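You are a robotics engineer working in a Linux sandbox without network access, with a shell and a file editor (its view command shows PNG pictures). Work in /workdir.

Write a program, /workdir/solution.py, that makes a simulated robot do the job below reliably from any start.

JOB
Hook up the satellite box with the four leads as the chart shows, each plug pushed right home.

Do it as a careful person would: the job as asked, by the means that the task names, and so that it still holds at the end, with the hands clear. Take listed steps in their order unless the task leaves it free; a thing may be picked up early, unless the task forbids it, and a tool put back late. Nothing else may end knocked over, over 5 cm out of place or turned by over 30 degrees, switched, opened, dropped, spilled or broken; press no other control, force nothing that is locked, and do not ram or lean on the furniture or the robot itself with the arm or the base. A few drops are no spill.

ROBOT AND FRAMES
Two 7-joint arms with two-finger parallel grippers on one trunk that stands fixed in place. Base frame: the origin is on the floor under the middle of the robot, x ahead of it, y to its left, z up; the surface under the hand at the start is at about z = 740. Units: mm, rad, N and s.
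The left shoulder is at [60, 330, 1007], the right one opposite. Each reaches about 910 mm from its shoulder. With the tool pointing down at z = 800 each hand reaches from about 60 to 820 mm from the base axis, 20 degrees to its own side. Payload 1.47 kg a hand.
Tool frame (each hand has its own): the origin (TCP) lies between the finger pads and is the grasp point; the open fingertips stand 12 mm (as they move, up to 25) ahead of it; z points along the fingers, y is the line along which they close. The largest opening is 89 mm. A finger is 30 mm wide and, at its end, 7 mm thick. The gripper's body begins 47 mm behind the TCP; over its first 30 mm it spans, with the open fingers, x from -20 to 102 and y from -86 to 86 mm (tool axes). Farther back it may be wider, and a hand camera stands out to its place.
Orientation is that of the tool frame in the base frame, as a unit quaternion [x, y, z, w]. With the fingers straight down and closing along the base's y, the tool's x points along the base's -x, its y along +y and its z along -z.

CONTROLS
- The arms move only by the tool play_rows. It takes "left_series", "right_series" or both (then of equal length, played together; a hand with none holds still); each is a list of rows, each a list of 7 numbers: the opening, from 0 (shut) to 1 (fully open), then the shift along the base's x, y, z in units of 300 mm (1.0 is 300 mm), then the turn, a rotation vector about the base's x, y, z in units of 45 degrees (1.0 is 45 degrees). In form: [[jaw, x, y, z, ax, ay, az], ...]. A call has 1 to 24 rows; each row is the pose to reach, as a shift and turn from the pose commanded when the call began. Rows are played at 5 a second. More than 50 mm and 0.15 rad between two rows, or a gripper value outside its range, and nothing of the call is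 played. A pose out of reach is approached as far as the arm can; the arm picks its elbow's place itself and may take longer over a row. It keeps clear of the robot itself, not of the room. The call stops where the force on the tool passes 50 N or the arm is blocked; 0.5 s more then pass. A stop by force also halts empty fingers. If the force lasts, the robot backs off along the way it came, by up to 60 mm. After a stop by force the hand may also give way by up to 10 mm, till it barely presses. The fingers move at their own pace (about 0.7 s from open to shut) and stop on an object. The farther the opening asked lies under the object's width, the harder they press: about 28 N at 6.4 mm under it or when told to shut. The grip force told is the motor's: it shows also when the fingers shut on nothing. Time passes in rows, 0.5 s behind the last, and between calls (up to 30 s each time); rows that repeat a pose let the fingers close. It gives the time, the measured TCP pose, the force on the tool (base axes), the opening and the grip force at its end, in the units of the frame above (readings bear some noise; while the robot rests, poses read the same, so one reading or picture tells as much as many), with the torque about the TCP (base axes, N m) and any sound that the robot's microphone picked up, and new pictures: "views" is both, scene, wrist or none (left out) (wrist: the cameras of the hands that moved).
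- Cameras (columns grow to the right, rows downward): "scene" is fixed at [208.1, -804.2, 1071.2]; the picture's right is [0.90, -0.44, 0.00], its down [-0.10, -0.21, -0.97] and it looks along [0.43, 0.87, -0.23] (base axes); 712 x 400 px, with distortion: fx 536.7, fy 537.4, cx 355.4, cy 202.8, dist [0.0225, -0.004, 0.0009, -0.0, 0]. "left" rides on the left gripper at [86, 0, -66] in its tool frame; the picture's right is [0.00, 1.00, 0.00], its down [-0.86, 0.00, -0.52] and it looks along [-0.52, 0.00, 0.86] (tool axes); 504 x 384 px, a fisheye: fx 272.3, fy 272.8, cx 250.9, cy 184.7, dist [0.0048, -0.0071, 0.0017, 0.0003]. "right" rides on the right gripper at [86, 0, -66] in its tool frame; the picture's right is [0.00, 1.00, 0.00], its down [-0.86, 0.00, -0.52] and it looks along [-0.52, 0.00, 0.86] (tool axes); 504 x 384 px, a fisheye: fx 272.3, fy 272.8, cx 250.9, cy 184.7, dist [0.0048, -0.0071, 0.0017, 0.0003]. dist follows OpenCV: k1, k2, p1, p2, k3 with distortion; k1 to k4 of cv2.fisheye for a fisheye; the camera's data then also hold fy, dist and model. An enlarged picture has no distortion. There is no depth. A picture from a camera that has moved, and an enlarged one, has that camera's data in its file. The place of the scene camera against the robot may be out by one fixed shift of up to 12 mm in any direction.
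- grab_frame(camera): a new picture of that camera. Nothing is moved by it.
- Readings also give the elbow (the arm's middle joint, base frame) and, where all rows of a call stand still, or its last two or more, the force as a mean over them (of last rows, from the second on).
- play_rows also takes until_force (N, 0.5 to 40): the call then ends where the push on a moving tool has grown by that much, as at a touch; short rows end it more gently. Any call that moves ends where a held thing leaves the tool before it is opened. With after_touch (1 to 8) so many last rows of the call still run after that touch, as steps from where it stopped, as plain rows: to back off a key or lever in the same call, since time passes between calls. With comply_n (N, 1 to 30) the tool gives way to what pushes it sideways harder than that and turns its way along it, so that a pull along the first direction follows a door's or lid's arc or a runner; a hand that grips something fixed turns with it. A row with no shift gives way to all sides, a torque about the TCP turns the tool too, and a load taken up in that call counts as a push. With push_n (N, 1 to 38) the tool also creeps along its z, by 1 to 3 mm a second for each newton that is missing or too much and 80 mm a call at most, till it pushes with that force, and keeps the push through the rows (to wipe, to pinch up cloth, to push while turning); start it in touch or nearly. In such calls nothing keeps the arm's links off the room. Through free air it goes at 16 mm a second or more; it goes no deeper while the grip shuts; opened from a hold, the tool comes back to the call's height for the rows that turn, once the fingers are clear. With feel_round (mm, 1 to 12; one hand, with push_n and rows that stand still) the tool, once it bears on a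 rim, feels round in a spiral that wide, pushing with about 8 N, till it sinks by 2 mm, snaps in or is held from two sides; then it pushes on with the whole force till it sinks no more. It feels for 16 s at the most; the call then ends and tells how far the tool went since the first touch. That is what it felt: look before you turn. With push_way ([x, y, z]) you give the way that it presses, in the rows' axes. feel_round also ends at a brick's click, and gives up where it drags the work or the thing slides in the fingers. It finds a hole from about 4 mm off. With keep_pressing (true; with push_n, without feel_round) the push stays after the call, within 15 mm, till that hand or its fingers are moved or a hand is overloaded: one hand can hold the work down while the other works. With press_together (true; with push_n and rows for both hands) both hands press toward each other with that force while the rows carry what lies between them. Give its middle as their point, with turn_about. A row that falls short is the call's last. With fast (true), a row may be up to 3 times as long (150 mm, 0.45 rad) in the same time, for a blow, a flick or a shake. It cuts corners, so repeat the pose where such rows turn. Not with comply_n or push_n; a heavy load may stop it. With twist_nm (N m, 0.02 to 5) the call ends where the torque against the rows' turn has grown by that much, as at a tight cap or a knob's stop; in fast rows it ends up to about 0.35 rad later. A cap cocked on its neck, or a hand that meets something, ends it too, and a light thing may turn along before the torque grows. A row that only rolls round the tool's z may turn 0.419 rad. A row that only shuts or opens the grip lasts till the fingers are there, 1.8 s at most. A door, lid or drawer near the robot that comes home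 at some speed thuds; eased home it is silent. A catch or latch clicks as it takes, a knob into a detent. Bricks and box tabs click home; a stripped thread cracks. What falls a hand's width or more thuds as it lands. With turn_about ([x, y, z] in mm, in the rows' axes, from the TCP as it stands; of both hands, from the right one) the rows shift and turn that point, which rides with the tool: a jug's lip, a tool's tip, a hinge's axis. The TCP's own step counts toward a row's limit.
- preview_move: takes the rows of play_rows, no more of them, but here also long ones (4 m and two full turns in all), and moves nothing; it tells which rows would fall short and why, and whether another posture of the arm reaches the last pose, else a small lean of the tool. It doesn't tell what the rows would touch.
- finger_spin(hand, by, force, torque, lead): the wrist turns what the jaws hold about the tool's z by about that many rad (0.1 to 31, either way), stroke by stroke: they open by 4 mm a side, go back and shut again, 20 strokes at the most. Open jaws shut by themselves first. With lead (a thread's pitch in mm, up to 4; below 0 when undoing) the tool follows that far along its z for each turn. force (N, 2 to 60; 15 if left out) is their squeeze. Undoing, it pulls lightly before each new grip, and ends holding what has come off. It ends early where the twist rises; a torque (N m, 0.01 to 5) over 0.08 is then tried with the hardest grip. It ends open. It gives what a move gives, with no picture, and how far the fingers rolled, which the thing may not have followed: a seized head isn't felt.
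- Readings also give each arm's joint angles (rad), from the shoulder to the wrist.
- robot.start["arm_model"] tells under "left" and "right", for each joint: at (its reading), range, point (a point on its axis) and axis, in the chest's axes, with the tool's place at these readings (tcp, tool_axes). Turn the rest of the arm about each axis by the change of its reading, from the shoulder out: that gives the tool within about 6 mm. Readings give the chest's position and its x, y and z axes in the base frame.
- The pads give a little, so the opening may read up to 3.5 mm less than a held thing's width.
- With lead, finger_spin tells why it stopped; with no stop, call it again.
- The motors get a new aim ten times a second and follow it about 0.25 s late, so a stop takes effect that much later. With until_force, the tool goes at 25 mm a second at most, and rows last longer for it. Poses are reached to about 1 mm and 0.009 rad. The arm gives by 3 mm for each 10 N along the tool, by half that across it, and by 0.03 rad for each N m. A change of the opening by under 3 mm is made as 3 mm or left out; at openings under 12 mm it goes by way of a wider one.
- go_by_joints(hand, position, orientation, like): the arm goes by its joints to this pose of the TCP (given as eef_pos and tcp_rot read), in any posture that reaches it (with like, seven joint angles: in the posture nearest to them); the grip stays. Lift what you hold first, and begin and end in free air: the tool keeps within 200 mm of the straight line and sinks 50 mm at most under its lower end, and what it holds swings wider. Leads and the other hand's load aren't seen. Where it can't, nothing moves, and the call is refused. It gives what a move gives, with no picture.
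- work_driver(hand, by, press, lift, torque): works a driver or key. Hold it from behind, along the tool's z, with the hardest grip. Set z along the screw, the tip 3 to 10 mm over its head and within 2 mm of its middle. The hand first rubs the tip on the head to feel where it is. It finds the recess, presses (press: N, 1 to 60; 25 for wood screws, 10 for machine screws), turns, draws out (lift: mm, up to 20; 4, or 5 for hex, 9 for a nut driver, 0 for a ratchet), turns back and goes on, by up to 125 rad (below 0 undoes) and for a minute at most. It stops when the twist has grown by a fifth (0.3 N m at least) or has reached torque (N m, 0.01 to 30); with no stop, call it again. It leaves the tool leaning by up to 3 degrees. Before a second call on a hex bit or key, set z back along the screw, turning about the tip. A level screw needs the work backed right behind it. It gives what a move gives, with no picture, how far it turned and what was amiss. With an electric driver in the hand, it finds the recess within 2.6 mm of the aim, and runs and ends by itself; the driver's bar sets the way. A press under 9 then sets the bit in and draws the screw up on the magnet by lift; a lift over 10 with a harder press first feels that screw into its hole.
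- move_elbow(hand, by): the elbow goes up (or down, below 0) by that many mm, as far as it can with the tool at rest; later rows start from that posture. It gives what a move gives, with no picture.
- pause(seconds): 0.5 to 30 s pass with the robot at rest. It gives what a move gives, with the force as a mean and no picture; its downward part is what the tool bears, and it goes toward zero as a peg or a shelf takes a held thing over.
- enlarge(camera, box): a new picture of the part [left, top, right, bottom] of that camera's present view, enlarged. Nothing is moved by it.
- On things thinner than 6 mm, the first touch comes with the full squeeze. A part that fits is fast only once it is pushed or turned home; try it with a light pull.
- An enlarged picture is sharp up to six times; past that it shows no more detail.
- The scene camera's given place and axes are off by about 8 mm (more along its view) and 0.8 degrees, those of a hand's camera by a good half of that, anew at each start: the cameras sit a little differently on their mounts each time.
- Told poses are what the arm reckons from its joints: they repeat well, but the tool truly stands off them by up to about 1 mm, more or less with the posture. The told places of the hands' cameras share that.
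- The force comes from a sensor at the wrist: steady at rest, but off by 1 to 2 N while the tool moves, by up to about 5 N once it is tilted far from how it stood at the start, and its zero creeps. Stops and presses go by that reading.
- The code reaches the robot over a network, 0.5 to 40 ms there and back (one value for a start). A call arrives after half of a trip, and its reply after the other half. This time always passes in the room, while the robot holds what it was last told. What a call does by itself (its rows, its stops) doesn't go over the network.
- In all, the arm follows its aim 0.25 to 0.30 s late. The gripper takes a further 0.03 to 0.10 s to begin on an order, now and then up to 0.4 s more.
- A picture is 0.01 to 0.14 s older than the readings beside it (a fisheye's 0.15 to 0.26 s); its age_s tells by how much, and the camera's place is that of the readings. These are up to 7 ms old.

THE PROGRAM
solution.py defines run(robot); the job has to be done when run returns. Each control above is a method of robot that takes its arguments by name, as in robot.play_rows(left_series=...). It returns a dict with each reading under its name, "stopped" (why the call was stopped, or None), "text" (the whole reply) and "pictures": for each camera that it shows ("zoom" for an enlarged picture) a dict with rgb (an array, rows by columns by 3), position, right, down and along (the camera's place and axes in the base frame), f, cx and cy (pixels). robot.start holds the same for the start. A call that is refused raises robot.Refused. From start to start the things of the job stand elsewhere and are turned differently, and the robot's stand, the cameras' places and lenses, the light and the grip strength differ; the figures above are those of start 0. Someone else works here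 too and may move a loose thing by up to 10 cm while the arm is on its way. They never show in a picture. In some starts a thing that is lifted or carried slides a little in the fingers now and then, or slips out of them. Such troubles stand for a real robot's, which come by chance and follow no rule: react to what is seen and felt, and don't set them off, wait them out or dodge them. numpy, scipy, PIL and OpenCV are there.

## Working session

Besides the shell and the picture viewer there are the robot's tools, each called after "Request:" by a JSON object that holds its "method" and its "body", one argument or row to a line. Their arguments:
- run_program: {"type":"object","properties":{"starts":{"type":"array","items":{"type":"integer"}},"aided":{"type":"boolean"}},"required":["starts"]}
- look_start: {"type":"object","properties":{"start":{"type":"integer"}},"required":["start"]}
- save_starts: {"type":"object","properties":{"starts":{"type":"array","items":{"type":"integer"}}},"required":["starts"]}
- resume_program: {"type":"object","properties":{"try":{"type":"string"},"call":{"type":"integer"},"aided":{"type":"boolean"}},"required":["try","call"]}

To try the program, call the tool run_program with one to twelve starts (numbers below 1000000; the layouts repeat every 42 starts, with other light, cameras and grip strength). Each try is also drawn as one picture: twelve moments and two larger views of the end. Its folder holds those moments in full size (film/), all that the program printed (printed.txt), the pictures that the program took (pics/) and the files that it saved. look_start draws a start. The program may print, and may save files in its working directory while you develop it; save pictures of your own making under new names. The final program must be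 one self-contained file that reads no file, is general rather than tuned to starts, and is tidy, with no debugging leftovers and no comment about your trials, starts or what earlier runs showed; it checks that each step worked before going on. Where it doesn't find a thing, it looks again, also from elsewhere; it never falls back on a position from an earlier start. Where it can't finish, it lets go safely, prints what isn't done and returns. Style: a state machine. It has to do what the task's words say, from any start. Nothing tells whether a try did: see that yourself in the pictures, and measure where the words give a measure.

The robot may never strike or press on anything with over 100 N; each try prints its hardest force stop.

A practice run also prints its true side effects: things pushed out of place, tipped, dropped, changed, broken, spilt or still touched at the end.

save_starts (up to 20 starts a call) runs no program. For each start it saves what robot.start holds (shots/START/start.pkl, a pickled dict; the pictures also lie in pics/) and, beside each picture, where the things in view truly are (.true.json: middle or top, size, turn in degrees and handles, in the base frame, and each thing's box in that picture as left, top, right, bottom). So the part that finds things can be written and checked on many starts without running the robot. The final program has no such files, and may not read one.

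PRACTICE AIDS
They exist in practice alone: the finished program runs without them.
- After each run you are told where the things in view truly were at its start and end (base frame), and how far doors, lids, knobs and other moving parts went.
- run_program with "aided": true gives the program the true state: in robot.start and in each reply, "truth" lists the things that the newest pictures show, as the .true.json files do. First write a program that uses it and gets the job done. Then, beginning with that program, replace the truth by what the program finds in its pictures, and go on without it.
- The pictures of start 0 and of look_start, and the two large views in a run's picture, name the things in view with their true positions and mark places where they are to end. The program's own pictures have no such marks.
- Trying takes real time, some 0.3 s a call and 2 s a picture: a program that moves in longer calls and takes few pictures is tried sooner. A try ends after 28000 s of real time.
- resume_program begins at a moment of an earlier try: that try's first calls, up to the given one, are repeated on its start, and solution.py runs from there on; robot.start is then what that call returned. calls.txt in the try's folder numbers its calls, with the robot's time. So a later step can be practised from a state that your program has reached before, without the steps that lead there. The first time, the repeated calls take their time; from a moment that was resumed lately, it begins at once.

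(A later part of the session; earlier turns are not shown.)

Request:
{"method": "run_program", "body": {
  "starts": [0,2,4,9,14,17],
  "aided": true
}}

```text
start 0: the program ran to its end; ended at 82 s after 61 calls; force stops 0; side effects: sat white lead a is still touched; picture: runs/014_start0/film.png
truly, at the start (base frame, mm): red lead middle [531.0, 350.0, 742.0]; red plug middle [685.0, 458.0, 746.0], turned -105.0 degrees; red plug middle [609.0, 178.0, 746.0], turned -105.0 degrees; white lead middle [455.0, 260.0, 744.0]; white plug middle [553.0, 321.0, 748.0], turned -101.0 degrees; white plug middle [521.0, 166.0, 747.0], turned -101.0 degrees; yellow lead middle [510.0, -28.0, 743.0]; yellow plug middle [601.0, 42.0, 746.0], turned -95.0 degrees; yellow plug middle [583.0, -116.0, 746.0], turned -96.0 degrees; green lead middle [379.0, -105.0, 717.0]; green plug middle [515.0, 56.0, 748.0], turned -94.0 degrees; green plug middle [480.0, -289.0, 748.0], turned -97.0 degrees; portable television middle [766.0, -200.0, 835.0], turned -90.0 degrees; satellite box middle [746.0, 60.0, 772.0], turned -88.0 degrees
truly, at the end (base frame, mm): red lead middle [531.0, 350.0, 742.0]; red plug middle [685.0, 458.0, 746.0], turned -105.0 degrees; red plug middle [609.0, 178.0, 746.0], turned -105.0 degrees; white lead middle [511.0, 266.0, 753.0]; white plug middle [644.0, 313.0, 776.0], turned -90.0 degrees; white plug middle [524.0, 163.0, 747.0], turned -116.0 degrees; yellow lead middle [510.0, -28.0, 743.0]; yellow plug middle [601.0, 42.0, 746.0], turned -95.0 degrees; yellow plug middle [583.0, -116.0, 746.0], turned -96.0 degrees; green lead middle [379.0, -105.0, 717.0]; green plug middle [515.0, 56.0, 748.0], turned -94.0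 degrees; green plug middle [480.0, -289.0, 748.0], turned -97.0 degrees; satellite box middle [746.0, 60.0, 772.0], turned -88.0 degrees; hook-up chart middle [967.0, 15.0, 909.0], turned -92.0 degrees
Traceback (most recent call last):
  File "solution.py", line 1443, in run
    try: Job(Spy(robot)).run()  #D
         ~~~~~~~~~~~~~~~~~~~^^
  File "solution.py", line 1022, in run
    state = getattr(self, state.value)()
  File "solution.py", line 1330, in enter
    tip = self.nose_tip()
          ^^^^^^^^^^^^^
AttributeError: 'Job' object has no attribute 'nose_tip'

start 2: the program ran to its end; ended at 74 s after 55 calls; force stops 0; side effects: sat white lead a is still touched; picture: runs/014_start2/film.png
truly, at the start (base frame, mm): red lead middle [276.0, 364.0, 742.0]; red plug middle [412.0, 495.0, 746.0], turned -96.0 degrees; red plug middle [380.0, 206.0, 746.0], turned -96.0 degrees; white lead middle [323.0, 371.0, 743.0]; white plug middle [421.0, 431.0, 747.0], turned -102.0 degrees; white plug middle [387.0, 275.0, 747.0], turned -102.0 degrees; yellow lead middle [323.0, -76.0, 743.0]; yellow plug middle [389.0, 19.0, 746.0], turned -79.0 degrees; yellow plug middle [420.0, -138.0, 746.0], turned -79.0 degrees; green lead middle [314.0, -39.0, 742.0]; green plug middle [439.0, 137.0, 746.0], turned -90.0 degrees; green plug middle [442.0, -213.0, 746.0], turned -90.0 degrees; portable television middle [588.0, -109.0, 835.0], turned -95.0 degrees; satellite box middle [604.0, 152.0, 772.0], turned -92.0 degrees; speaker middle [573.0, -283.0, 780.0], turned -92.0 degrees; hook-up chart middle [825.0, 220.0, 909.0], turned -90.0 degrees
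truly, at the end (base frame, mm): red lead middle [276.0, 364.0, 742.0]; red plug middle [412.0, 495.0, 746.0], turned -96.0 degrees; red plug middle [380.0, 206.0, 746.0], turned -96.0 degrees; white lead middle [364.0, 366.0, 753.0]; white plug middle [493.0, 413.0, 777.0], turned -91.0 degrees; white plug middle [388.0, 273.0, 747.0], turned -106.0 degrees; yellow lead middle [323.0, -76.0, 743.0]; yellow plug middle [389.0, 19.0, 746.0], turned -79.0 degrees; yellow plug middle [420.0, -138.0, 746.0], turned -79.0 degrees; green lead middle [314.0, -39.0, 742.0]; green plug middle [439.0, 137.0, 746.0], turned -90.0 degrees; green plug middle [442.0, -213.0, 746.0], turned -90.0 degrees; satellite box middle [604.0, 152.0, 772.0], turned -92.0 degrees; speaker middle [573.0, -283.0, 780.0], turned -92.0 degrees; portable television middle [588.0, -109.0, 835.0], turned -95.0 degrees; hook-up chart middle [825.0, 220.0, 909.0], turned -90.0 degrees
Traceback (most recent call last):
  File "solution.py", line 1443, in run
    try: Job(Spy(robot)).run()  #D
         ~~~~~~~~~~~~~~~~~~~^^
  File "solution.py", line 1022, in run
    state = getattr(self, state.value)()
  File "solution.py", line 1330, in enter
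    tip = self.nose_tip()
          ^^^^^^^^^^^^^
AttributeError: 'Job' object has no attribute 'nose_tip'

start 4: the program ran to its end; ended at 79 s after 58 calls; force stops 0; side effects: sat white lead a is still touched; picture: runs/014_start4/film.png
truly, at the start (base frame, mm): red lead middle [397.0, 203.0, 736.0]; red plug middle [488.0, 368.0, 746.0], turned -79.0 degrees; red plug middle [542.0, 83.0, 746.0], turned -79.0 degrees; white lead middle [472.0, 292.0, 743.0]; white plug middle [585.0, 315.0, 747.0], turned -122.0 degrees; white plug middle [500.0, 180.0, 747.0], turned -122.0 degrees; yellow lead middle [518.0, -60.0, 743.0]; yellow plug middle [617.0, 0.0, 746.0], turned -103.0 degrees; yellow plug middle [582.0, -156.0, 746.0], turned -103.0 degrees; green lead middle [427.0, -221.0, 743.0]; green plug middle [540.0, -37.0, 746.0], turned -85.0 degrees; green plug middle [566.0, -386.0, 746.0], turned -86.0 degrees; portable television middle [766.0, -200.0, 835.0], turned -90.0 degrees
truly, at the end (base frame, mm): red lead middle [397.0, 203.0, 736.0]; red plug middle [488.0, 368.0, 746.0], turned -79.0 degrees; red plug middle [542.0, 83.0, 746.0], turned -79.0 degrees; white lead middle [502.0, 280.0, 753.0]; white plug middle [643.0, 313.0, 775.0], turned -90.0 degrees; white plug middle [500.0, 180.0, 747.0], turned -122.0 degrees; yellow lead middle [518.0, -60.0, 743.0]; yellow plug middle [617.0, 0.0, 746.0], turned -103.0 degrees; yellow plug middle [582.0, -156.0, 746.0], turned -103.0 degrees; green lead middle [427.0, -221.0, 743.0]; green plug middle [540.0, -37.0, 746.0], turned -85.0 degrees; green plug middle [566.0, -386.0, 746.0], turned -86.0 degrees; satellite box middle [751.0, 52.0, 772.0], turned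 -91.0 degrees; hook-up chart middle [979.0, 106.0, 909.0], turned -90.0 degrees
Traceback (most recent call last):
  File "solution.py", line 1443, in run
    try: Job(Spy(robot)).run()  #D
         ~~~~~~~~~~~~~~~~~~~^^
  File "solution.py", line 1022, in run
    state = getattr(self, state.value)()
  File "solution.py", line 1330, in enter
    tip = self.nose_tip()
          ^^^^^^^^^^^^^
AttributeError: 'Job' object has no attribute 'nose_tip'

start 9: the program ran to its end; ended at 90 s after 63 calls; force stops 0; side effects: sat yellow lead b is still touched; picture: runs/014_start9/film.png
truly, at the start (base frame, mm): red lead middle [289.0, 273.0, 743.0]; red plug middle [407.0, 425.0, 746.0], turned -89.0 degrees; red plug middle [413.0, 137.0, 746.0], turned -85.0 degrees; white lead middle [297.0, 191.0, 743.0]; white plug middle [394.0, 257.0, 747.0], turned -98.0 degrees; white plug middle [365.0, 102.0, 747.0], turned -96.0 degrees; yellow lead middle [382.0, -217.0, 743.0]; yellow plug middle [430.0, -112.0, 746.0], turned -69.0 degrees; yellow plug middle [489.0, -261.0, 746.0], turned -69.0 degrees; green lead middle [270.0, -67.0, 738.0]; green plug middle [456.0, 63.0, 746.0], turned -113.0 degrees; green plug middle [322.0, -260.0, 746.0], turned -113.0 degrees; portable television middle [634.0, -163.0, 835.0], turned -95.0 degrees; satellite box middle [598.0, 107.0, 772.0], turned -90.0 degrees; speaker middle [652.0, -340.0, 780.0], turned -100.0 degrees; hook-up chart middle [811.0, 165.0, 909.0], turned -91.0 degrees
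truly, at the end (base frame, mm): red lead middle [289.0, 273.0, 743.0]; red plug middle [407.0, 425.0, 746.0], turned -89.0 degrees; red plug middle [413.0, 137.0, 746.0], turned -85.0 degrees; white lead middle [297.0, 191.0, 743.0]; white plug middle [394.0, 257.0, 747.0], turned -98.0 degrees; white plug middle [365.0, 102.0, 747.0], turned -96.0 degrees; yellow lead middle [396.0, -85.0, 754.0]; yellow plug middle [435.0, -78.0, 746.0], turned -139.0 degrees; yellow plug middle [513.0, -122.0, 775.0], turned -95.0 degrees; green lead middle [270.0, -67.0, 738.0]; green plug middle [456.0, 63.0, 746.0], turned -113.0 degrees; green plug middle [322.0, -260.0, 746.0], turned -113.0 degrees; portable television middle [634.0, -163.0, 835.0], turned -95.0 degrees; satellite box middle [598.0, 107.0, 772.0], turned -90.0 degrees; speaker middle [652.0, -340.0, 780.0], turned -100.0 degrees; hook-up chart middle [811.0, 165.0, 909.0], turned -91.0 degrees
Traceback (most recent call last):
  File "solution.py", line 1443, in run
    try: Job(Spy(robot)).run()  #D
         ~~~~~~~~~~~~~~~~~~~^^
  File "solution.py", line 1022, in run
    state = getattr(self, state.value)()
  File "solution.py", line 1330, in enter
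    tip = self.nose_tip()
          ^^^^^^^^^^^^^
AttributeError: 'Job' object has no attribute 'nose_tip'

start 14: the program ran to its end; ended at 83 s after 55 calls; force stops 0; side effects: sat yellow lead a is still touched; picture: runs/014_start14/film.png
truly, at the start (base frame, mm): red lead middle [395.0, 191.0, 737.0]; red plug middle [568.0, 266.0, 747.0], turned -115.0 degrees; red plug middle [439.0, 9.0, 747.0], turned -117.0 degrees; white lead middle [535.0, 274.0, 743.0]; white plug middle [617.0, 355.0, 747.0], turned -90.0 degrees; white plug middle [618.0, 195.0, 747.0], turned -89.0 degrees; yellow lead middle [455.0, -88.0, 747.0]; yellow plug middle [506.0, 18.0, 746.0], turned -71.0 degrees; yellow plug middle [557.0, -133.0, 746.0], turned -71.0 degrees; green lead middle [423.0, -196.0, 742.0]; green plug middle [552.0, -22.0, 746.0], turned -91.0 degrees; green plug middle [548.0, -372.0, 746.0], turned -91.0 degrees; portable television middle [752.0, -208.0, 835.0], turned -95.0 degrees; speaker middle [741.0, -375.0, 780.0], turned -93.0 degrees
truly, at the end (base frame, mm): red lead middle [395.0, 191.0, 737.0]; red plug middle [568.0, 266.0, 747.0], turned -115.0 degrees; red plug middle [439.0, 9.0, 747.0], turned -117.0 degrees; white lead middle [535.0, 274.0, 743.0]; white plug middle [617.0, 355.0, 747.0], turned -90.0 degrees; white plug middle [618.0, 195.0, 747.0], turned -89.0 degrees; yellow lead middle [516.0, -99.0, 758.0]; yellow plug middle [639.0, -60.0, 775.0], turned -90.0 degrees; yellow plug middle [557.0, -134.0, 746.0], turned -69.0 degrees; green lead middle [423.0, -196.0, 742.0]; green plug middle [552.0, -22.0, 746.0], turned -91.0 degrees; green plug middle [548.0, -372.0, 746.0], turned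 -91.0 degrees; satellite box middle [757.0, 60.0, 772.0], turned -90.0 degrees; portable television middle [752.0, -208.0, 835.0], turned -95.0 degrees; speaker middle [741.0, -375.0, 780.0], turned -93.0 degrees; hook-up chart middle [948.0, 112.0, 909.0], turned -92.0 degrees
Traceback (most recent call last):
  File "solution.py", line 1443, in run
    try: Job(Spy(robot)).run()  #D
         ~~~~~~~~~~~~~~~~~~~^^
  File "solution.py", line 1022, in run
    state = getattr(self, state.value)()
  File "solution.py", line 1330, in enter
    tip = self.nose_tip()
          ^^^^^^^^^^^^^
AttributeError: 'Job' object has no attribute 'nose_tip'

start 17: the program ran to its end; ended at 76 s after 55 calls; force stops 0; side effects: sat yellow lead a is still touched; picture: runs/014_start17/film.png
truly, at the start (base frame, mm): red lead middle [473.0, 181.0, 742.0]; red plug middle [597.0, 322.0, 746.0], turned -91.0 degrees; red plug middle [590.0, 33.0, 746.0], turned -91.0 degrees; white lead middle [538.0, 183.0, 743.0]; white plug middle [636.0, 242.0, 747.0], turned -103.0 degrees; white plug middle [600.0, 86.0, 747.0], turned -103.0 degrees; yellow lead middle [489.0, -179.0, 743.0]; yellow plug middle [575.0, -102.0, 746.0], turned -92.0 degrees; yellow plug middle [569.0, -262.0, 746.0], turned -92.0 degrees; green lead middle [367.0, -185.0, 712.0]; green plug middle [482.0, -12.0, 748.0], turned -88.0 degrees; green plug middle [484.0, -356.0, 748.0], turned -91.0 degrees
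truly, at the end (base frame, mm): red lead middle [473.0, 181.0, 742.0]; red plug middle [597.0, 322.0, 746.0], turned -91.0 degrees; red plug middle [590.0, 33.0, 746.0], turned -91.0 degrees; white lead middle [538.0, 183.0, 743.0]; white plug middle [636.0, 242.0, 747.0], turned -103.0 degrees; white plug middle [600.0, 86.0, 747.0], turned -103.0 degrees; yellow lead middle [520.0, -179.0, 753.0]; yellow plug middle [633.0, -112.0, 776.0], turned -86.0 degrees; yellow plug middle [569.0, -262.0, 746.0], turned -92.0 degrees; green lead middle [367.0, -185.0, 712.0]; green plug middle [482.0, -12.0, 748.0], turned -88.0 degrees; green plug middle [484.0, -356.0, 748.0], turned -91.0 degrees; satellite box middle [741.0, 15.0, 772.0], turned -86.0 degrees; portable television middle [740.0, -252.0, 835.0], turned -96.0 degrees; hook-up chart middle [959.0, -25.0, 909.0], turned -95.0 degrees; speaker middle [777.0, -437.0, 780.0], turned -105.0 degrees
Traceback (most recent call last):
  File "solution.py", line 1443, in run
    try: Job(Spy(robot)).run()  #D
         ~~~~~~~~~~~~~~~~~~~^^
  File "solution.py", line 1022, in run
    state = getattr(self, state.value)()
  File "solution.py", line 1330, in enter
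    tip = self.nose_tip()
          ^^^^^^^^^^^^^
AttributeError: 'Job' object has no attribute 'nose_tip'
```

```bash
cd /workdir; python3 dev/rep.py 014 -v; grep -h calib runs/014*/log.txt | awk 'NR%2==0{printf "%s/%s ",$2,$3}'
```

```text
014_start0 t82 Wo:igcae Traceback (most recent call last):
  File "solution.py", line 1443, in run
    try: Job(Spy(robot)).run()  #D
         ~~~~~~~~~~~~~~~~~~~^^
  File "solution.py", line 1022, in run
    state = getattr(self, state.value)()
  File "solution.py", line 1330, in enter
    tip = self.nose_tip()
          ^^^^^^^^^^^^^
AttributeError: 'Job' object has no attribute 'nose_tip'
1.3/0.076 0.8/0.099 0.7/0.079 1.3/0.107 1.7/0.086 1.2/0.098 1.8/0.09 1.1/0.117 0.7/0.078 0.8/0.098 1.9/0.092 0.7/0.103 Traceback (most recent call last):
  File "/workdir/dev/rep.py", line 9, in <module>
    s+=AB.get(w[0],w[0]);t=w[-1];p=w[-2]
                                   ~^^^^
IndexError: list index out of range
```

```bash
cd /workdir && ls && wc -l parts/* && cat parts/70_job.py
```

```text
dev
parts
pics
runs
shots
solution.py
start0
v
  171 parts/10_head.py
  116 parts/20_view.py
  213 parts/30_devices.py
  221 parts/40_plugs.py
  145 parts/50_arm.py
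   91 parts/60_plan.py
  469 parts/70_job.py
   19 parts/99_debug.py
 1445 total
# --------------------------------------------------------- the state machine

class State(Enum):
    SURVEY = "survey"
    CALIBRATE = "calibrate_cameras"
    CHOOSE = "choose"
    MEASURE = "measure_socket"
    INSPECT = "inspect_plug"
    CLEAR = "drag_clear"
    GRASP = "grasp"
    CARRY = "carry"
    ALIGN = "align"
    ENTER = "enter"
    PUSH = "push"
    RELEASE = "release"
    CHECK = "check"
    PUT_DOWN = "put_down"
    VERIFY = "verify"
    FINISH = "finish"


@dataclass
class Task:
    """One plug on its way into one socket."""
    colour: str
    end: tuple
    plug: Pose               # where it was found
    grip: Pose = None        # the tool as it takes the plug
    opening: float = 0.0
    held: Pose = None        # the plug in the tool's frame
    socket: Pose = None
    lean: float = LEANS[0]
    misses: int = 0          # pushes that met the plate beside the hole
    pushes: int = 0          # pushes that left the plug in the socket

    @property
    def lead(self):
        return CHART[self.colour]


ENDS = {end: colour for colour, lead in CHART.items() for end in lead.ends}
SURVEYOR = {"box": "left", "television": "right", "outlet": "left", "speaker": "right"}
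MOST_TRIES = 7
STAND_OFF = 17.0         # from the nose to the socket while they are lined up
CARRY_Z = TABLE_Z + 85
STEADY_PUSH = 12.0       # the loose devices stand still under this force
HARDEST_PUSH = 32.0
SHOVES = ((6, 14), (14, 20))     # brisk strokes that a device's mass holds against, at a first and a later push


class Job:
    def __init__(self, robot):
        self.robot = robot
        self.arms = {hand: Arm(robot, hand) for hand in SIDE}
        self.faces = {}
        self.taken = set()       # sockets with a plug in them
        self.seated = set()      # those whose plug was seen right home
        self.tries = Counter()
        self.task = None

    def run(self):
        state = State.SURVEY
        while state is not None:
            log(state.name, self.task and (self.task.colour, self.task.end))  #D
            state = getattr(self, state.value)()

    # -- helpers

    @property
    def arm(self):
        return self.arms[self.task.lead.hand]

    def socket(self, end):
        name, label = end
        face = self.faces[name]
        return Pose(face([0, DEVICES[name].sockets[label].offset, 0]), heading(face.yaw))

    def home_pose(self, end):
        """The pose of a plug that is right home in that socket."""
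        return self.socket(end).nudged([-BODY / 2, 0, 0, 0, 0, 0])

    def plugged(self, colour):
        return [self.home_pose(end) for end in CHART[colour].ends if end in self.taken]

    def park(self, arm):
        y = self.faces["box"].place[1] if "box" in self.faces else 0.0
        rest = Pose(np.array([370.0, y + arm.side * 400, 1020.0]), hand_axes(0, 0))
        if np.linalg.norm(arm.pose.place - rest.place) > 30:
            arm.travel(rest)

    def make_room(self, arm):
        for other in self.arms.values():
            if other is not arm:
                self.park(other)

    def go_to_first(self, arm, poses, opening=WIDEST):
        """Take the hand to the first of these poses that is free and in reach."""
        for pose in poses:
            if clearance(pose(hand_points(opening)), self.faces) > 10 and arm.reaches(pose):
                return arm.travel(pose, opening)
        return False

    def search(self, name, arm):
        """Look for a device from one place after another."""
        best, best_score = None, 0.5
        for x, y in ((400, 240), (400, 120), (400, 360), (330, 240)):
            if y < 200:
                self.make_room(arm)
            arm.travel(Pose(np.array([x, arm.side * y, 916.0]), hand_axes(0, 30 * DEG)))
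            face, score = FaceFinder(arm.picture()).find(name, self.faces)
            log("   search", name, round(score, 2), face and face.place)  #D
            if score > best_score:
                best, best_score = face, score
            if best_score > 0.8:
                break
        if best is not None:
            self.faces[name] = best
        return best is not None

    def look_at_socket(self, end):
        """Measure a device afresh from close by that socket.  Gives the picture, or None if it isn't there."""
        name, arm = end[0], self.arms[CHART[ENDS[end]].hand]
        self.make_room(arm)
        for _ in range(3):
            socket = self.socket(end)
            if not self.go_to_first(arm, [arm.viewpoint(socket.place, yaw, slant * DEG, 185, lean * DEG)
                                          for slant, lean in ((40, 12), (50, 22)) for yaw in (socket.yaw, 0.0)]):
                return None
            view = arm.zoom(socket.place, 70 if name == "speaker" else 115)
            if DEVICES[name].screwed_down and end in self.taken:
                return view
            level = face_pose(*self.faces[name].place[:2], socket.yaw)
            found = measure_face(view, name, level, self.taken)
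            if found is None:
                return None
            self.faces[name] = found[0]
            log("   socket", self.socket(end).place, round(found[0].yaw / DEG, 1), "moved", self.socket(end).place - socket.place)  #D
            if np.linalg.norm(self.socket(end).place - socket.place) < 6 and abs(found[0].yaw - socket.yaw) < 3 * DEG:
                return view
        return None

    def find_socket(self, end):
        """As look_at_socket, but a device that has been moved is looked for."""
        view = self.look_at_socket(end)
        if view is None and self.search(end[0], self.arms[SURVEYOR[end[0]]]):
            view = self.look_at_socket(end)
        return view

    def look_at_seat(self, end):
        """See if a socket still holds its plug and if that is right home.  Gives the plug's pose, if it is there."""
        view = self.find_socket(end)
        if view is None:
            return None
        home = self.home_pose(end)
        plug, share = max((fit_plug(view, ENDS[end], home, [4, 0.7, 0.2, 0.1, 0.02, 0.02], (-gap, 0, 0, 0, 0, 0))
                           for gap in (0, 5, 9)), key=lambda item: item[1])
        gap = -home.local(plug.place)[0]
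        log("   SEAT", end, round(gap, 1), round(share, 2), home.local(plug.place))  #D
        self.seated.discard(end)
        if share < 0.45:
            self.taken.discard(end)
            return None
        if gap < 1.8:
            self.seated.add(end)
        return plug

    def overview(self, arm):
        """The loose plugs of that hand's leads as tasks, each with the map that shows it."""
        tasks = {}
        wanted = {colour: [end for end in lead.ends if end not in self.taken]
                  for colour, lead in CHART.items() if lead.hand == arm.hand and set(lead.ends) - self.taken}
        box = self.faces["box"].place
        for back, out, least in ((215, 215, 0.84), (160, 330, 0.84), (250, 100, 0.8), (280, 250, 0.7)):
            if len(tasks) == len(wanted):
                break
            if out < 200:
                self.make_room(arm)
            below = np.array([box[0] - back, box[1] + arm.side * out, TABLE_Z])
            if not self.go_to_first(arm, [arm.viewpoint(below, 0, 0, 330, lean * DEG) for lean in (-8, 0)]):
                continue
            table = TableMap(arm.picture(), np.r_[box[0] - 120, below[1:]], (250, 400), self.faces)
            for colour, ends in wanted.items():
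                plugs = table.plugs(colour, self.plugged(colour), least)[:len(ends)]
                if colour not in tasks and len(plugs) == len(ends):
                    plugs.sort(key=lambda plug: -plug.place[1])
                    tasks[colour] = [(Task(colour, end, plug), table) for end, plug in zip(ends, plugs)]
        return [item for items in tasks.values() for item in items]

    def look_in_hand(self):
        """Find the plug between the fingers.  Gives the picture, or None if it is gone or badly held."""
        arm, task = self.arm, self.task
        if abs(arm.width - task.lead.width) > 2.5:
            return None
        plug = arm.pose @ task.held
        view = arm.zoom(plug([8, 0, 0]), 45)
        plug = fit_held_plug(view, task.colour, plug)
        if plug is None:
            return None
        task.held = arm.pose.inverse() @ plug
        return view if good_hold(task.held) else None

    def before_socket(self, gap):
        """The tool pose that holds the plug's nose that far before the socket, on its line."""
        task = self.task
        return task.socket.nudged([-BODY / 2 - task.lead.nose - gap, 0, 0, 0, 0, 0]) @ task.held.inverse()

    # -- states

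    def survey(self):
        found = all(self.search(name, self.arms[hand]) for name, hand in SURVEYOR.items())
        return State.CALIBRATE if found else State.FINISH

    def calibrate_cameras(self):
        for arm in self.arms.values():
            self.make_room(arm)
            face = self.faces["box"]
            point, views = face([0, arm.side * 75, 0]), []
            point[2] = TABLE_Z + SOCKET_HEIGHT
            for yaw, lean, distance in ((0, 35, 300), (-25, 25, 200), (0, 0, 190), (25, 25, 200), (0, 25, 170)):
                arm.travel(arm.viewpoint(point, arm.side * yaw * DEG, (lean + 31) * DEG, distance, lean * DEG))
                views.append(arm.zoom(point, 125))
            for rise in (6, 1):
                sightings = list(filter(None, (measure_face(view, "box", face, rise=rise) for view in views)))
                fix, face, agreed = calibrate(sightings) if len(sightings) >= 4 else (arm.fix, face, False)
                for view in views:
                    view.fix = fix
            if not agreed:
                self.tries["survey"] += 1
                return State.SURVEY if self.tries["survey"] < 4 else State.FINISH
            arm.fix, self.faces["box"] = fix, face
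            log("   fix", arm.fix * [1, 1, 1, 57, 57, 57, 100], face.place); keep("fix", arm.hand, arm.fix)  #D
        return State.CHOOSE

    def choose(self):
        if len(self.taken) == len(ENDS) or any("pop" in arm.sounds for arm in self.arms.values()):
            return State.VERIFY
        arms = sorted(self.arms.values(), key=lambda arm: arm.pose.place[2])
        found = [item for arm in arms for item in self.overview(arm)]

        def covers(task, other):
            x, y, _ = self.socket(task.end).local(other.plug.place)
            y *= 1 if task.end == task.lead.ends[1] else -1
            return other.colour != task.colour and x > -210 and -35 < y < 50

        def cost(item):
            task, table = item
            return (10 * (free_opening(table, task.colour, task.plug) is None) + 4 * self.tries[task.end]
                    + sum(6 * covers(task, other) - covers(other, task) for other, _ in found)
                    + 2 * (task.colour in ("red", "green")) + 0.5 * (task.end[0] != "box"))

        log("   ", [(t.colour[0], t.end[0][0], *t.plug.place[:2].round().tolist(), round(t.plug.yaw / DEG), float(cost((t, m)))) for t, m in found])  #D
        open_tasks = [item for item in found if self.tries[item[0].end] < MOST_TRIES]
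        if not open_tasks:
            return State.FINISH
        self.task = min(open_tasks, key=cost)[0]
        self.tries[self.task.end] += 1
        return State.MEASURE

    def measure_socket(self):
        end = self.task.end
        if self.find_socket(end) is None:
            return State.CHOOSE
        self.task.socket = self.socket(end)
        return State.INSPECT

    def inspect_plug(self):
        arm, task = self.arm, self.task
        place = task.plug.place
        if not self.go_to_first(arm, [arm.viewpoint(place, 0, slant * DEG, 205, lean * DEG)
                                      for slant, lean in ((6, -8), (15, 0), (28, 14))]):
            return State.CHOOSE
        view = arm.zoom(place, 90)
        table = TableMap(view, place, (80, 80), self.faces)
        plugs = [plug for plug in table.plugs(task.colour, self.plugged(task.colour))
                 if np.linalg.norm(plug.place - place) < 30]
        if not plugs:
            return State.CHOOSE
        task.plug, share = fit_plug(view, task.colour, plugs[0], [4, 4, 1, 0.3, 0.03, 0.2])
        opening = free_opening(table, task.colour, task.plug)
        log("   plug", task.plug.place, round(task.plug.yaw / DEG), round(share, 2), opening)  #D
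        if opening is None:
            return State.CLEAR
        for lean in LEANS:
            grip = grip_pose(task.plug, task.plug.yaw, lean)
            task.held = squared(grip.inverse() @ task.plug)
            if (clearance(grip(hand_points(opening)), self.faces) > 3
                    and arm.reaches(raised(grip, TRAVEL_Z), grip, raised(grip, CARRY_Z),
                                    self.before_socket(STAND_OFF), self.before_socket(-task.lead.nose - 20))):
                task.grip, task.opening, task.lean = grip, opening, lean
                return State.GRASP
        return State.CLEAR

    def drag_clear(self):
        arm, task = self.arm, self.task
        table = TableMap(arm.picture(), task.plug.place, (170, 190), self.faces)
        slack = np.linalg.norm(np.subtract(*(self.socket(end).place for end in task.lead.ends))) + 70

        def drawback(place):
            return 0.15 * np.linalg.norm(place.place - task.socket([-110, 0, 0])) + sum(
                3 * max(0, np.linalg.norm(place.place - other.place) - slack) for other in self.plugged(task.colour))

        places = resting_places(table, task.colour, task.plug, self.faces, drawback)[:12]
        lying = lying_pose(task.colour, *task.plug.place[:2], task.plug.yaw)
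        for pinch in pinches(table, task.colour, task.plug):
            above = raised(pinch.tool, TRAVEL_Z)
            if not arm.reaches(above, pinch.tool):
                continue
            for place in places:
                goal = place @ lying.inverse() @ pinch.tool
                if (is_clear([pinch.tool, goal], hand_points(pinch.opening), self.faces, 3)
                        and arm.reaches(above, pinch.tool, goal)):
                    log("   drag", lying.local(pinch.tool.place), pinch.width, place.place - lying.place, round(place.yaw / DEG))  #D
                    arm.drag(pinch, goal)
                    return State.CHOOSE
        return State.CHOOSE

    def grasp(self):
        arm, task = self.arm, self.task
        in_socket = task.end in self.taken
        failed = State.CHECK if in_socket else State.CHOOSE
        if not arm.travel(task.grip.shifted(UP * 50), task.opening):
            return failed
        if not in_socket:
            view = arm.zoom(task.plug.place, 55)
            plug, share = max((fit_plug(view, task.colour, task.plug, [0.4, 2, 4, 0.3, 0.15, 0.03], (0, 0, rise, 0, 0, 0))
                               for rise in (0, 5, 10)), key=lambda item: item[1])
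            log("   again", plug.place, round(plug.pitch / DEG, 1), round(np.arcsin(plug.axes[2, 1]) / DEG), round(share, 2))  #D
            if share < 0.5:
                return failed
            task.plug, task.grip = plug, grip_pose(plug, plug.yaw, task.lean)
        if not (arm.move(task.grip.shifted(UP * 16), until_force=4) and arm.move(task.grip, until_force=4, rest=2)):
            return failed
        arm.tare()
        arm.grip(0.0)
        log("   grip", arm.width, task.grip.local(arm.pose.place), arm.load)  #D
        task.held = squared(arm.pose.inverse() @ task.plug)
        if abs(arm.width - task.lead.width) > 1.5:
            arm.grip(task.opening)
            return failed
        return State.PUSH if in_socket else State.CARRY

    def carry(self):
        arm, task = self.arm, self.task
        if not arm.move(raised(arm.pose, CARRY_Z), until_force=5) or self.look_in_hand() is None:
            return State.PUT_DOWN
        points = np.vstack([hand_points(task.lead.width), task.held(plug_corners(task.colour))])
        way = find_way(arm.pose, raised(self.before_socket(STAND_OFF + 10), CARRY_Z), points, self.faces)
        if way is None or not arm.move(*way, self.before_socket(STAND_OFF), until_force=5, rest=2):
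            return State.PUT_DOWN
        return State.ALIGN

    def align(self):
        arm, task = self.arm, self.task
        for _ in range(4):
            view = self.look_in_hand()
            socket = view and fit_hole(view, task.end, task.socket, task.colour, arm.pose @ task.held)
            keep("align", task.colour, task.end, arm.pose, task.held, task.socket, socket)  #D
            if socket is None:
                break
            task.socket = socket
            goal = self.before_socket(STAND_OFF)
            if (np.linalg.norm(goal.place - arm.pose.place) < 2.5
                    and np.linalg.norm(turn_between(arm.pose.axes, goal.axes)) < 1.5 * DEG):
                return State.ENTER
            if not arm.move(goal, until_force=5, rest=2):
                break
        return State.PUT_DOWN

    def enter(self):
        arm, task = self.arm, self.task
        axes, touched_at = task.socket.axes, None
        for _ in range(40):
            tip = self.nose_tip()
            if tip[0] < -8:
                arm.tare()
            load = arm.load @ axes
            log("      ", tip, load, np.zeros(3))  #D
            if touched_at is None and -load[0] > 1:
                touched_at = tip[0]
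            if -load[0] > 8 or tip[0] > 7:
                break
            if touched_at is None:
                swing = turn_between((arm.pose @ task.held).axes, axes) * (0.5 if tip[0] < -4 else 0)
                arm.nudge(axes @ np.r_[np.clip(-tip[0] / 3, 1.2, 4), -0.4 * tip[1:]], swing, rest=2)
            else:
                arm.nudge(axes @ np.r_[1.5, 0.12 * load[1:]], rest=2)
        if touched_at is not None and (tip[0] - touched_at > 0.9 or 1.8 < tip[0] < 4):
            return State.PUSH
        log("   PUSHED", task.colour, task.end, "MISS", tip, load)  #D
        task.misses += 1
        if touched_at is not None:
            task.socket = task.socket.shifted(axes[:, 0] * tip[0])
        arm.ease_off()
        arm.move(arm.pose.shifted(-axes[:, 0] * (self.nose_tip()[0] + STAND_OFF)), pace=4, rest=2)
        return State.ALIGN if task.misses < 3 and touched_at is not None else State.PUT_DOWN

    def push(self):
        arm, task = self.arm, self.task
        axes = task.socket.axes
        fixed = DEVICES[task.end[0]].screwed_down
        shoves = [] if fixed else list(SHOVES[task.pushes > 0])
        arm.sounds.discard("snap")
        for _ in range(25):
            load = arm.load @ axes
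            log("      ", self.nose_tip(), load, np.zeros(3))  #D
            if "snap" in arm.sounds:
                break
            if -load[0] < (HARDEST_PUSH if fixed else STEADY_PUSH) and self.nose_tip()[0] < task.lead.nose + 2:
                arm.nudge(axes @ np.r_[1.5, 0.12 * load[1:]], rest=2)
            elif shoves and -load[0] < HARDEST_PUSH:
                log("    shove", shoves[0])  #D
                arm.nudge(axes @ np.r_[shoves.pop(0), 0.25 * load[1:]], rest=3, fast=True)
            else:
                break
        log("   PUSHED", task.colour, task.end, "snap" in arm.sounds, self.nose_tip(), load)  #D
        return State.RELEASE

    def release(self):
        arm, task = self.arm, self.task
        name, forward = task.end[0], task.socket.axes[:, 0]
        if not DEVICES[name].screwed_down:
            self.faces[name] = self.faces[name].shifted(forward * max(0, self.nose_tip()[0] - task.lead.nose))
        arm.ease_off()
        arm.grip(task.lead.width + 10)
        self.taken.add(task.end)
        arm.move(arm.pose.shifted(UP * 30 - forward * 6), pace=10)
        return State.CHECK

    def check(self):
        task = self.task
        task.pushes += 1
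        plug = self.look_at_seat(task.end)
        if plug is None or task.end in self.seated or task.pushes > 2:
            return State.CHOOSE
        task.plug, task.socket, task.opening = plug, self.socket(task.end), task.lead.width + 12
        task.grip = grip_pose(plug, task.socket.yaw, task.lean)
        return State.GRASP

    def put_down(self):
        arm, task = self.arm, self.task
        if arm.width > 2:
            start = raised(arm.pose, CARRY_Z)
            way = find_way(start, raised(task.grip, CARRY_Z), hand_points(task.lead.width), self.faces) or []
            if arm.move(start, *way, until_force=6):
                arm.move(arm.pose.shifted(UP * (task.grip.place[2] + 1 - arm.pose.place[2])), until_force=3)
        arm.grip(task.lead.width + 12)
        return State.CHOOSE

    def verify(self):
        for arm in self.arms.values():
            arm.sounds.discard("pop")
        for end in [end for end in ENDS if end in self.taken]:
            plug = self.look_at_seat(end)
            if plug is not None and end not in self.seated and self.tries[end] < MOST_TRIES:
                self.tries[end] += 3
                self.task = Task(ENDS[end], end, plug)
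                return State.CHECK
        return State.FINISH if len(self.taken) == len(ENDS) else State.CHOOSE

    def finish(self):
        for arm in sorted(self.arms.values(), key=lambda arm: arm.pose.place[2]):
            self.park(arm)
        for end, colour in ENDS.items():
            if end not in self.seated:
                print(f"Not done: the {colour} lead is not in the {end[0]}'s {end[1]} socket.")


def run(robot):
    Job(robot).run()
```

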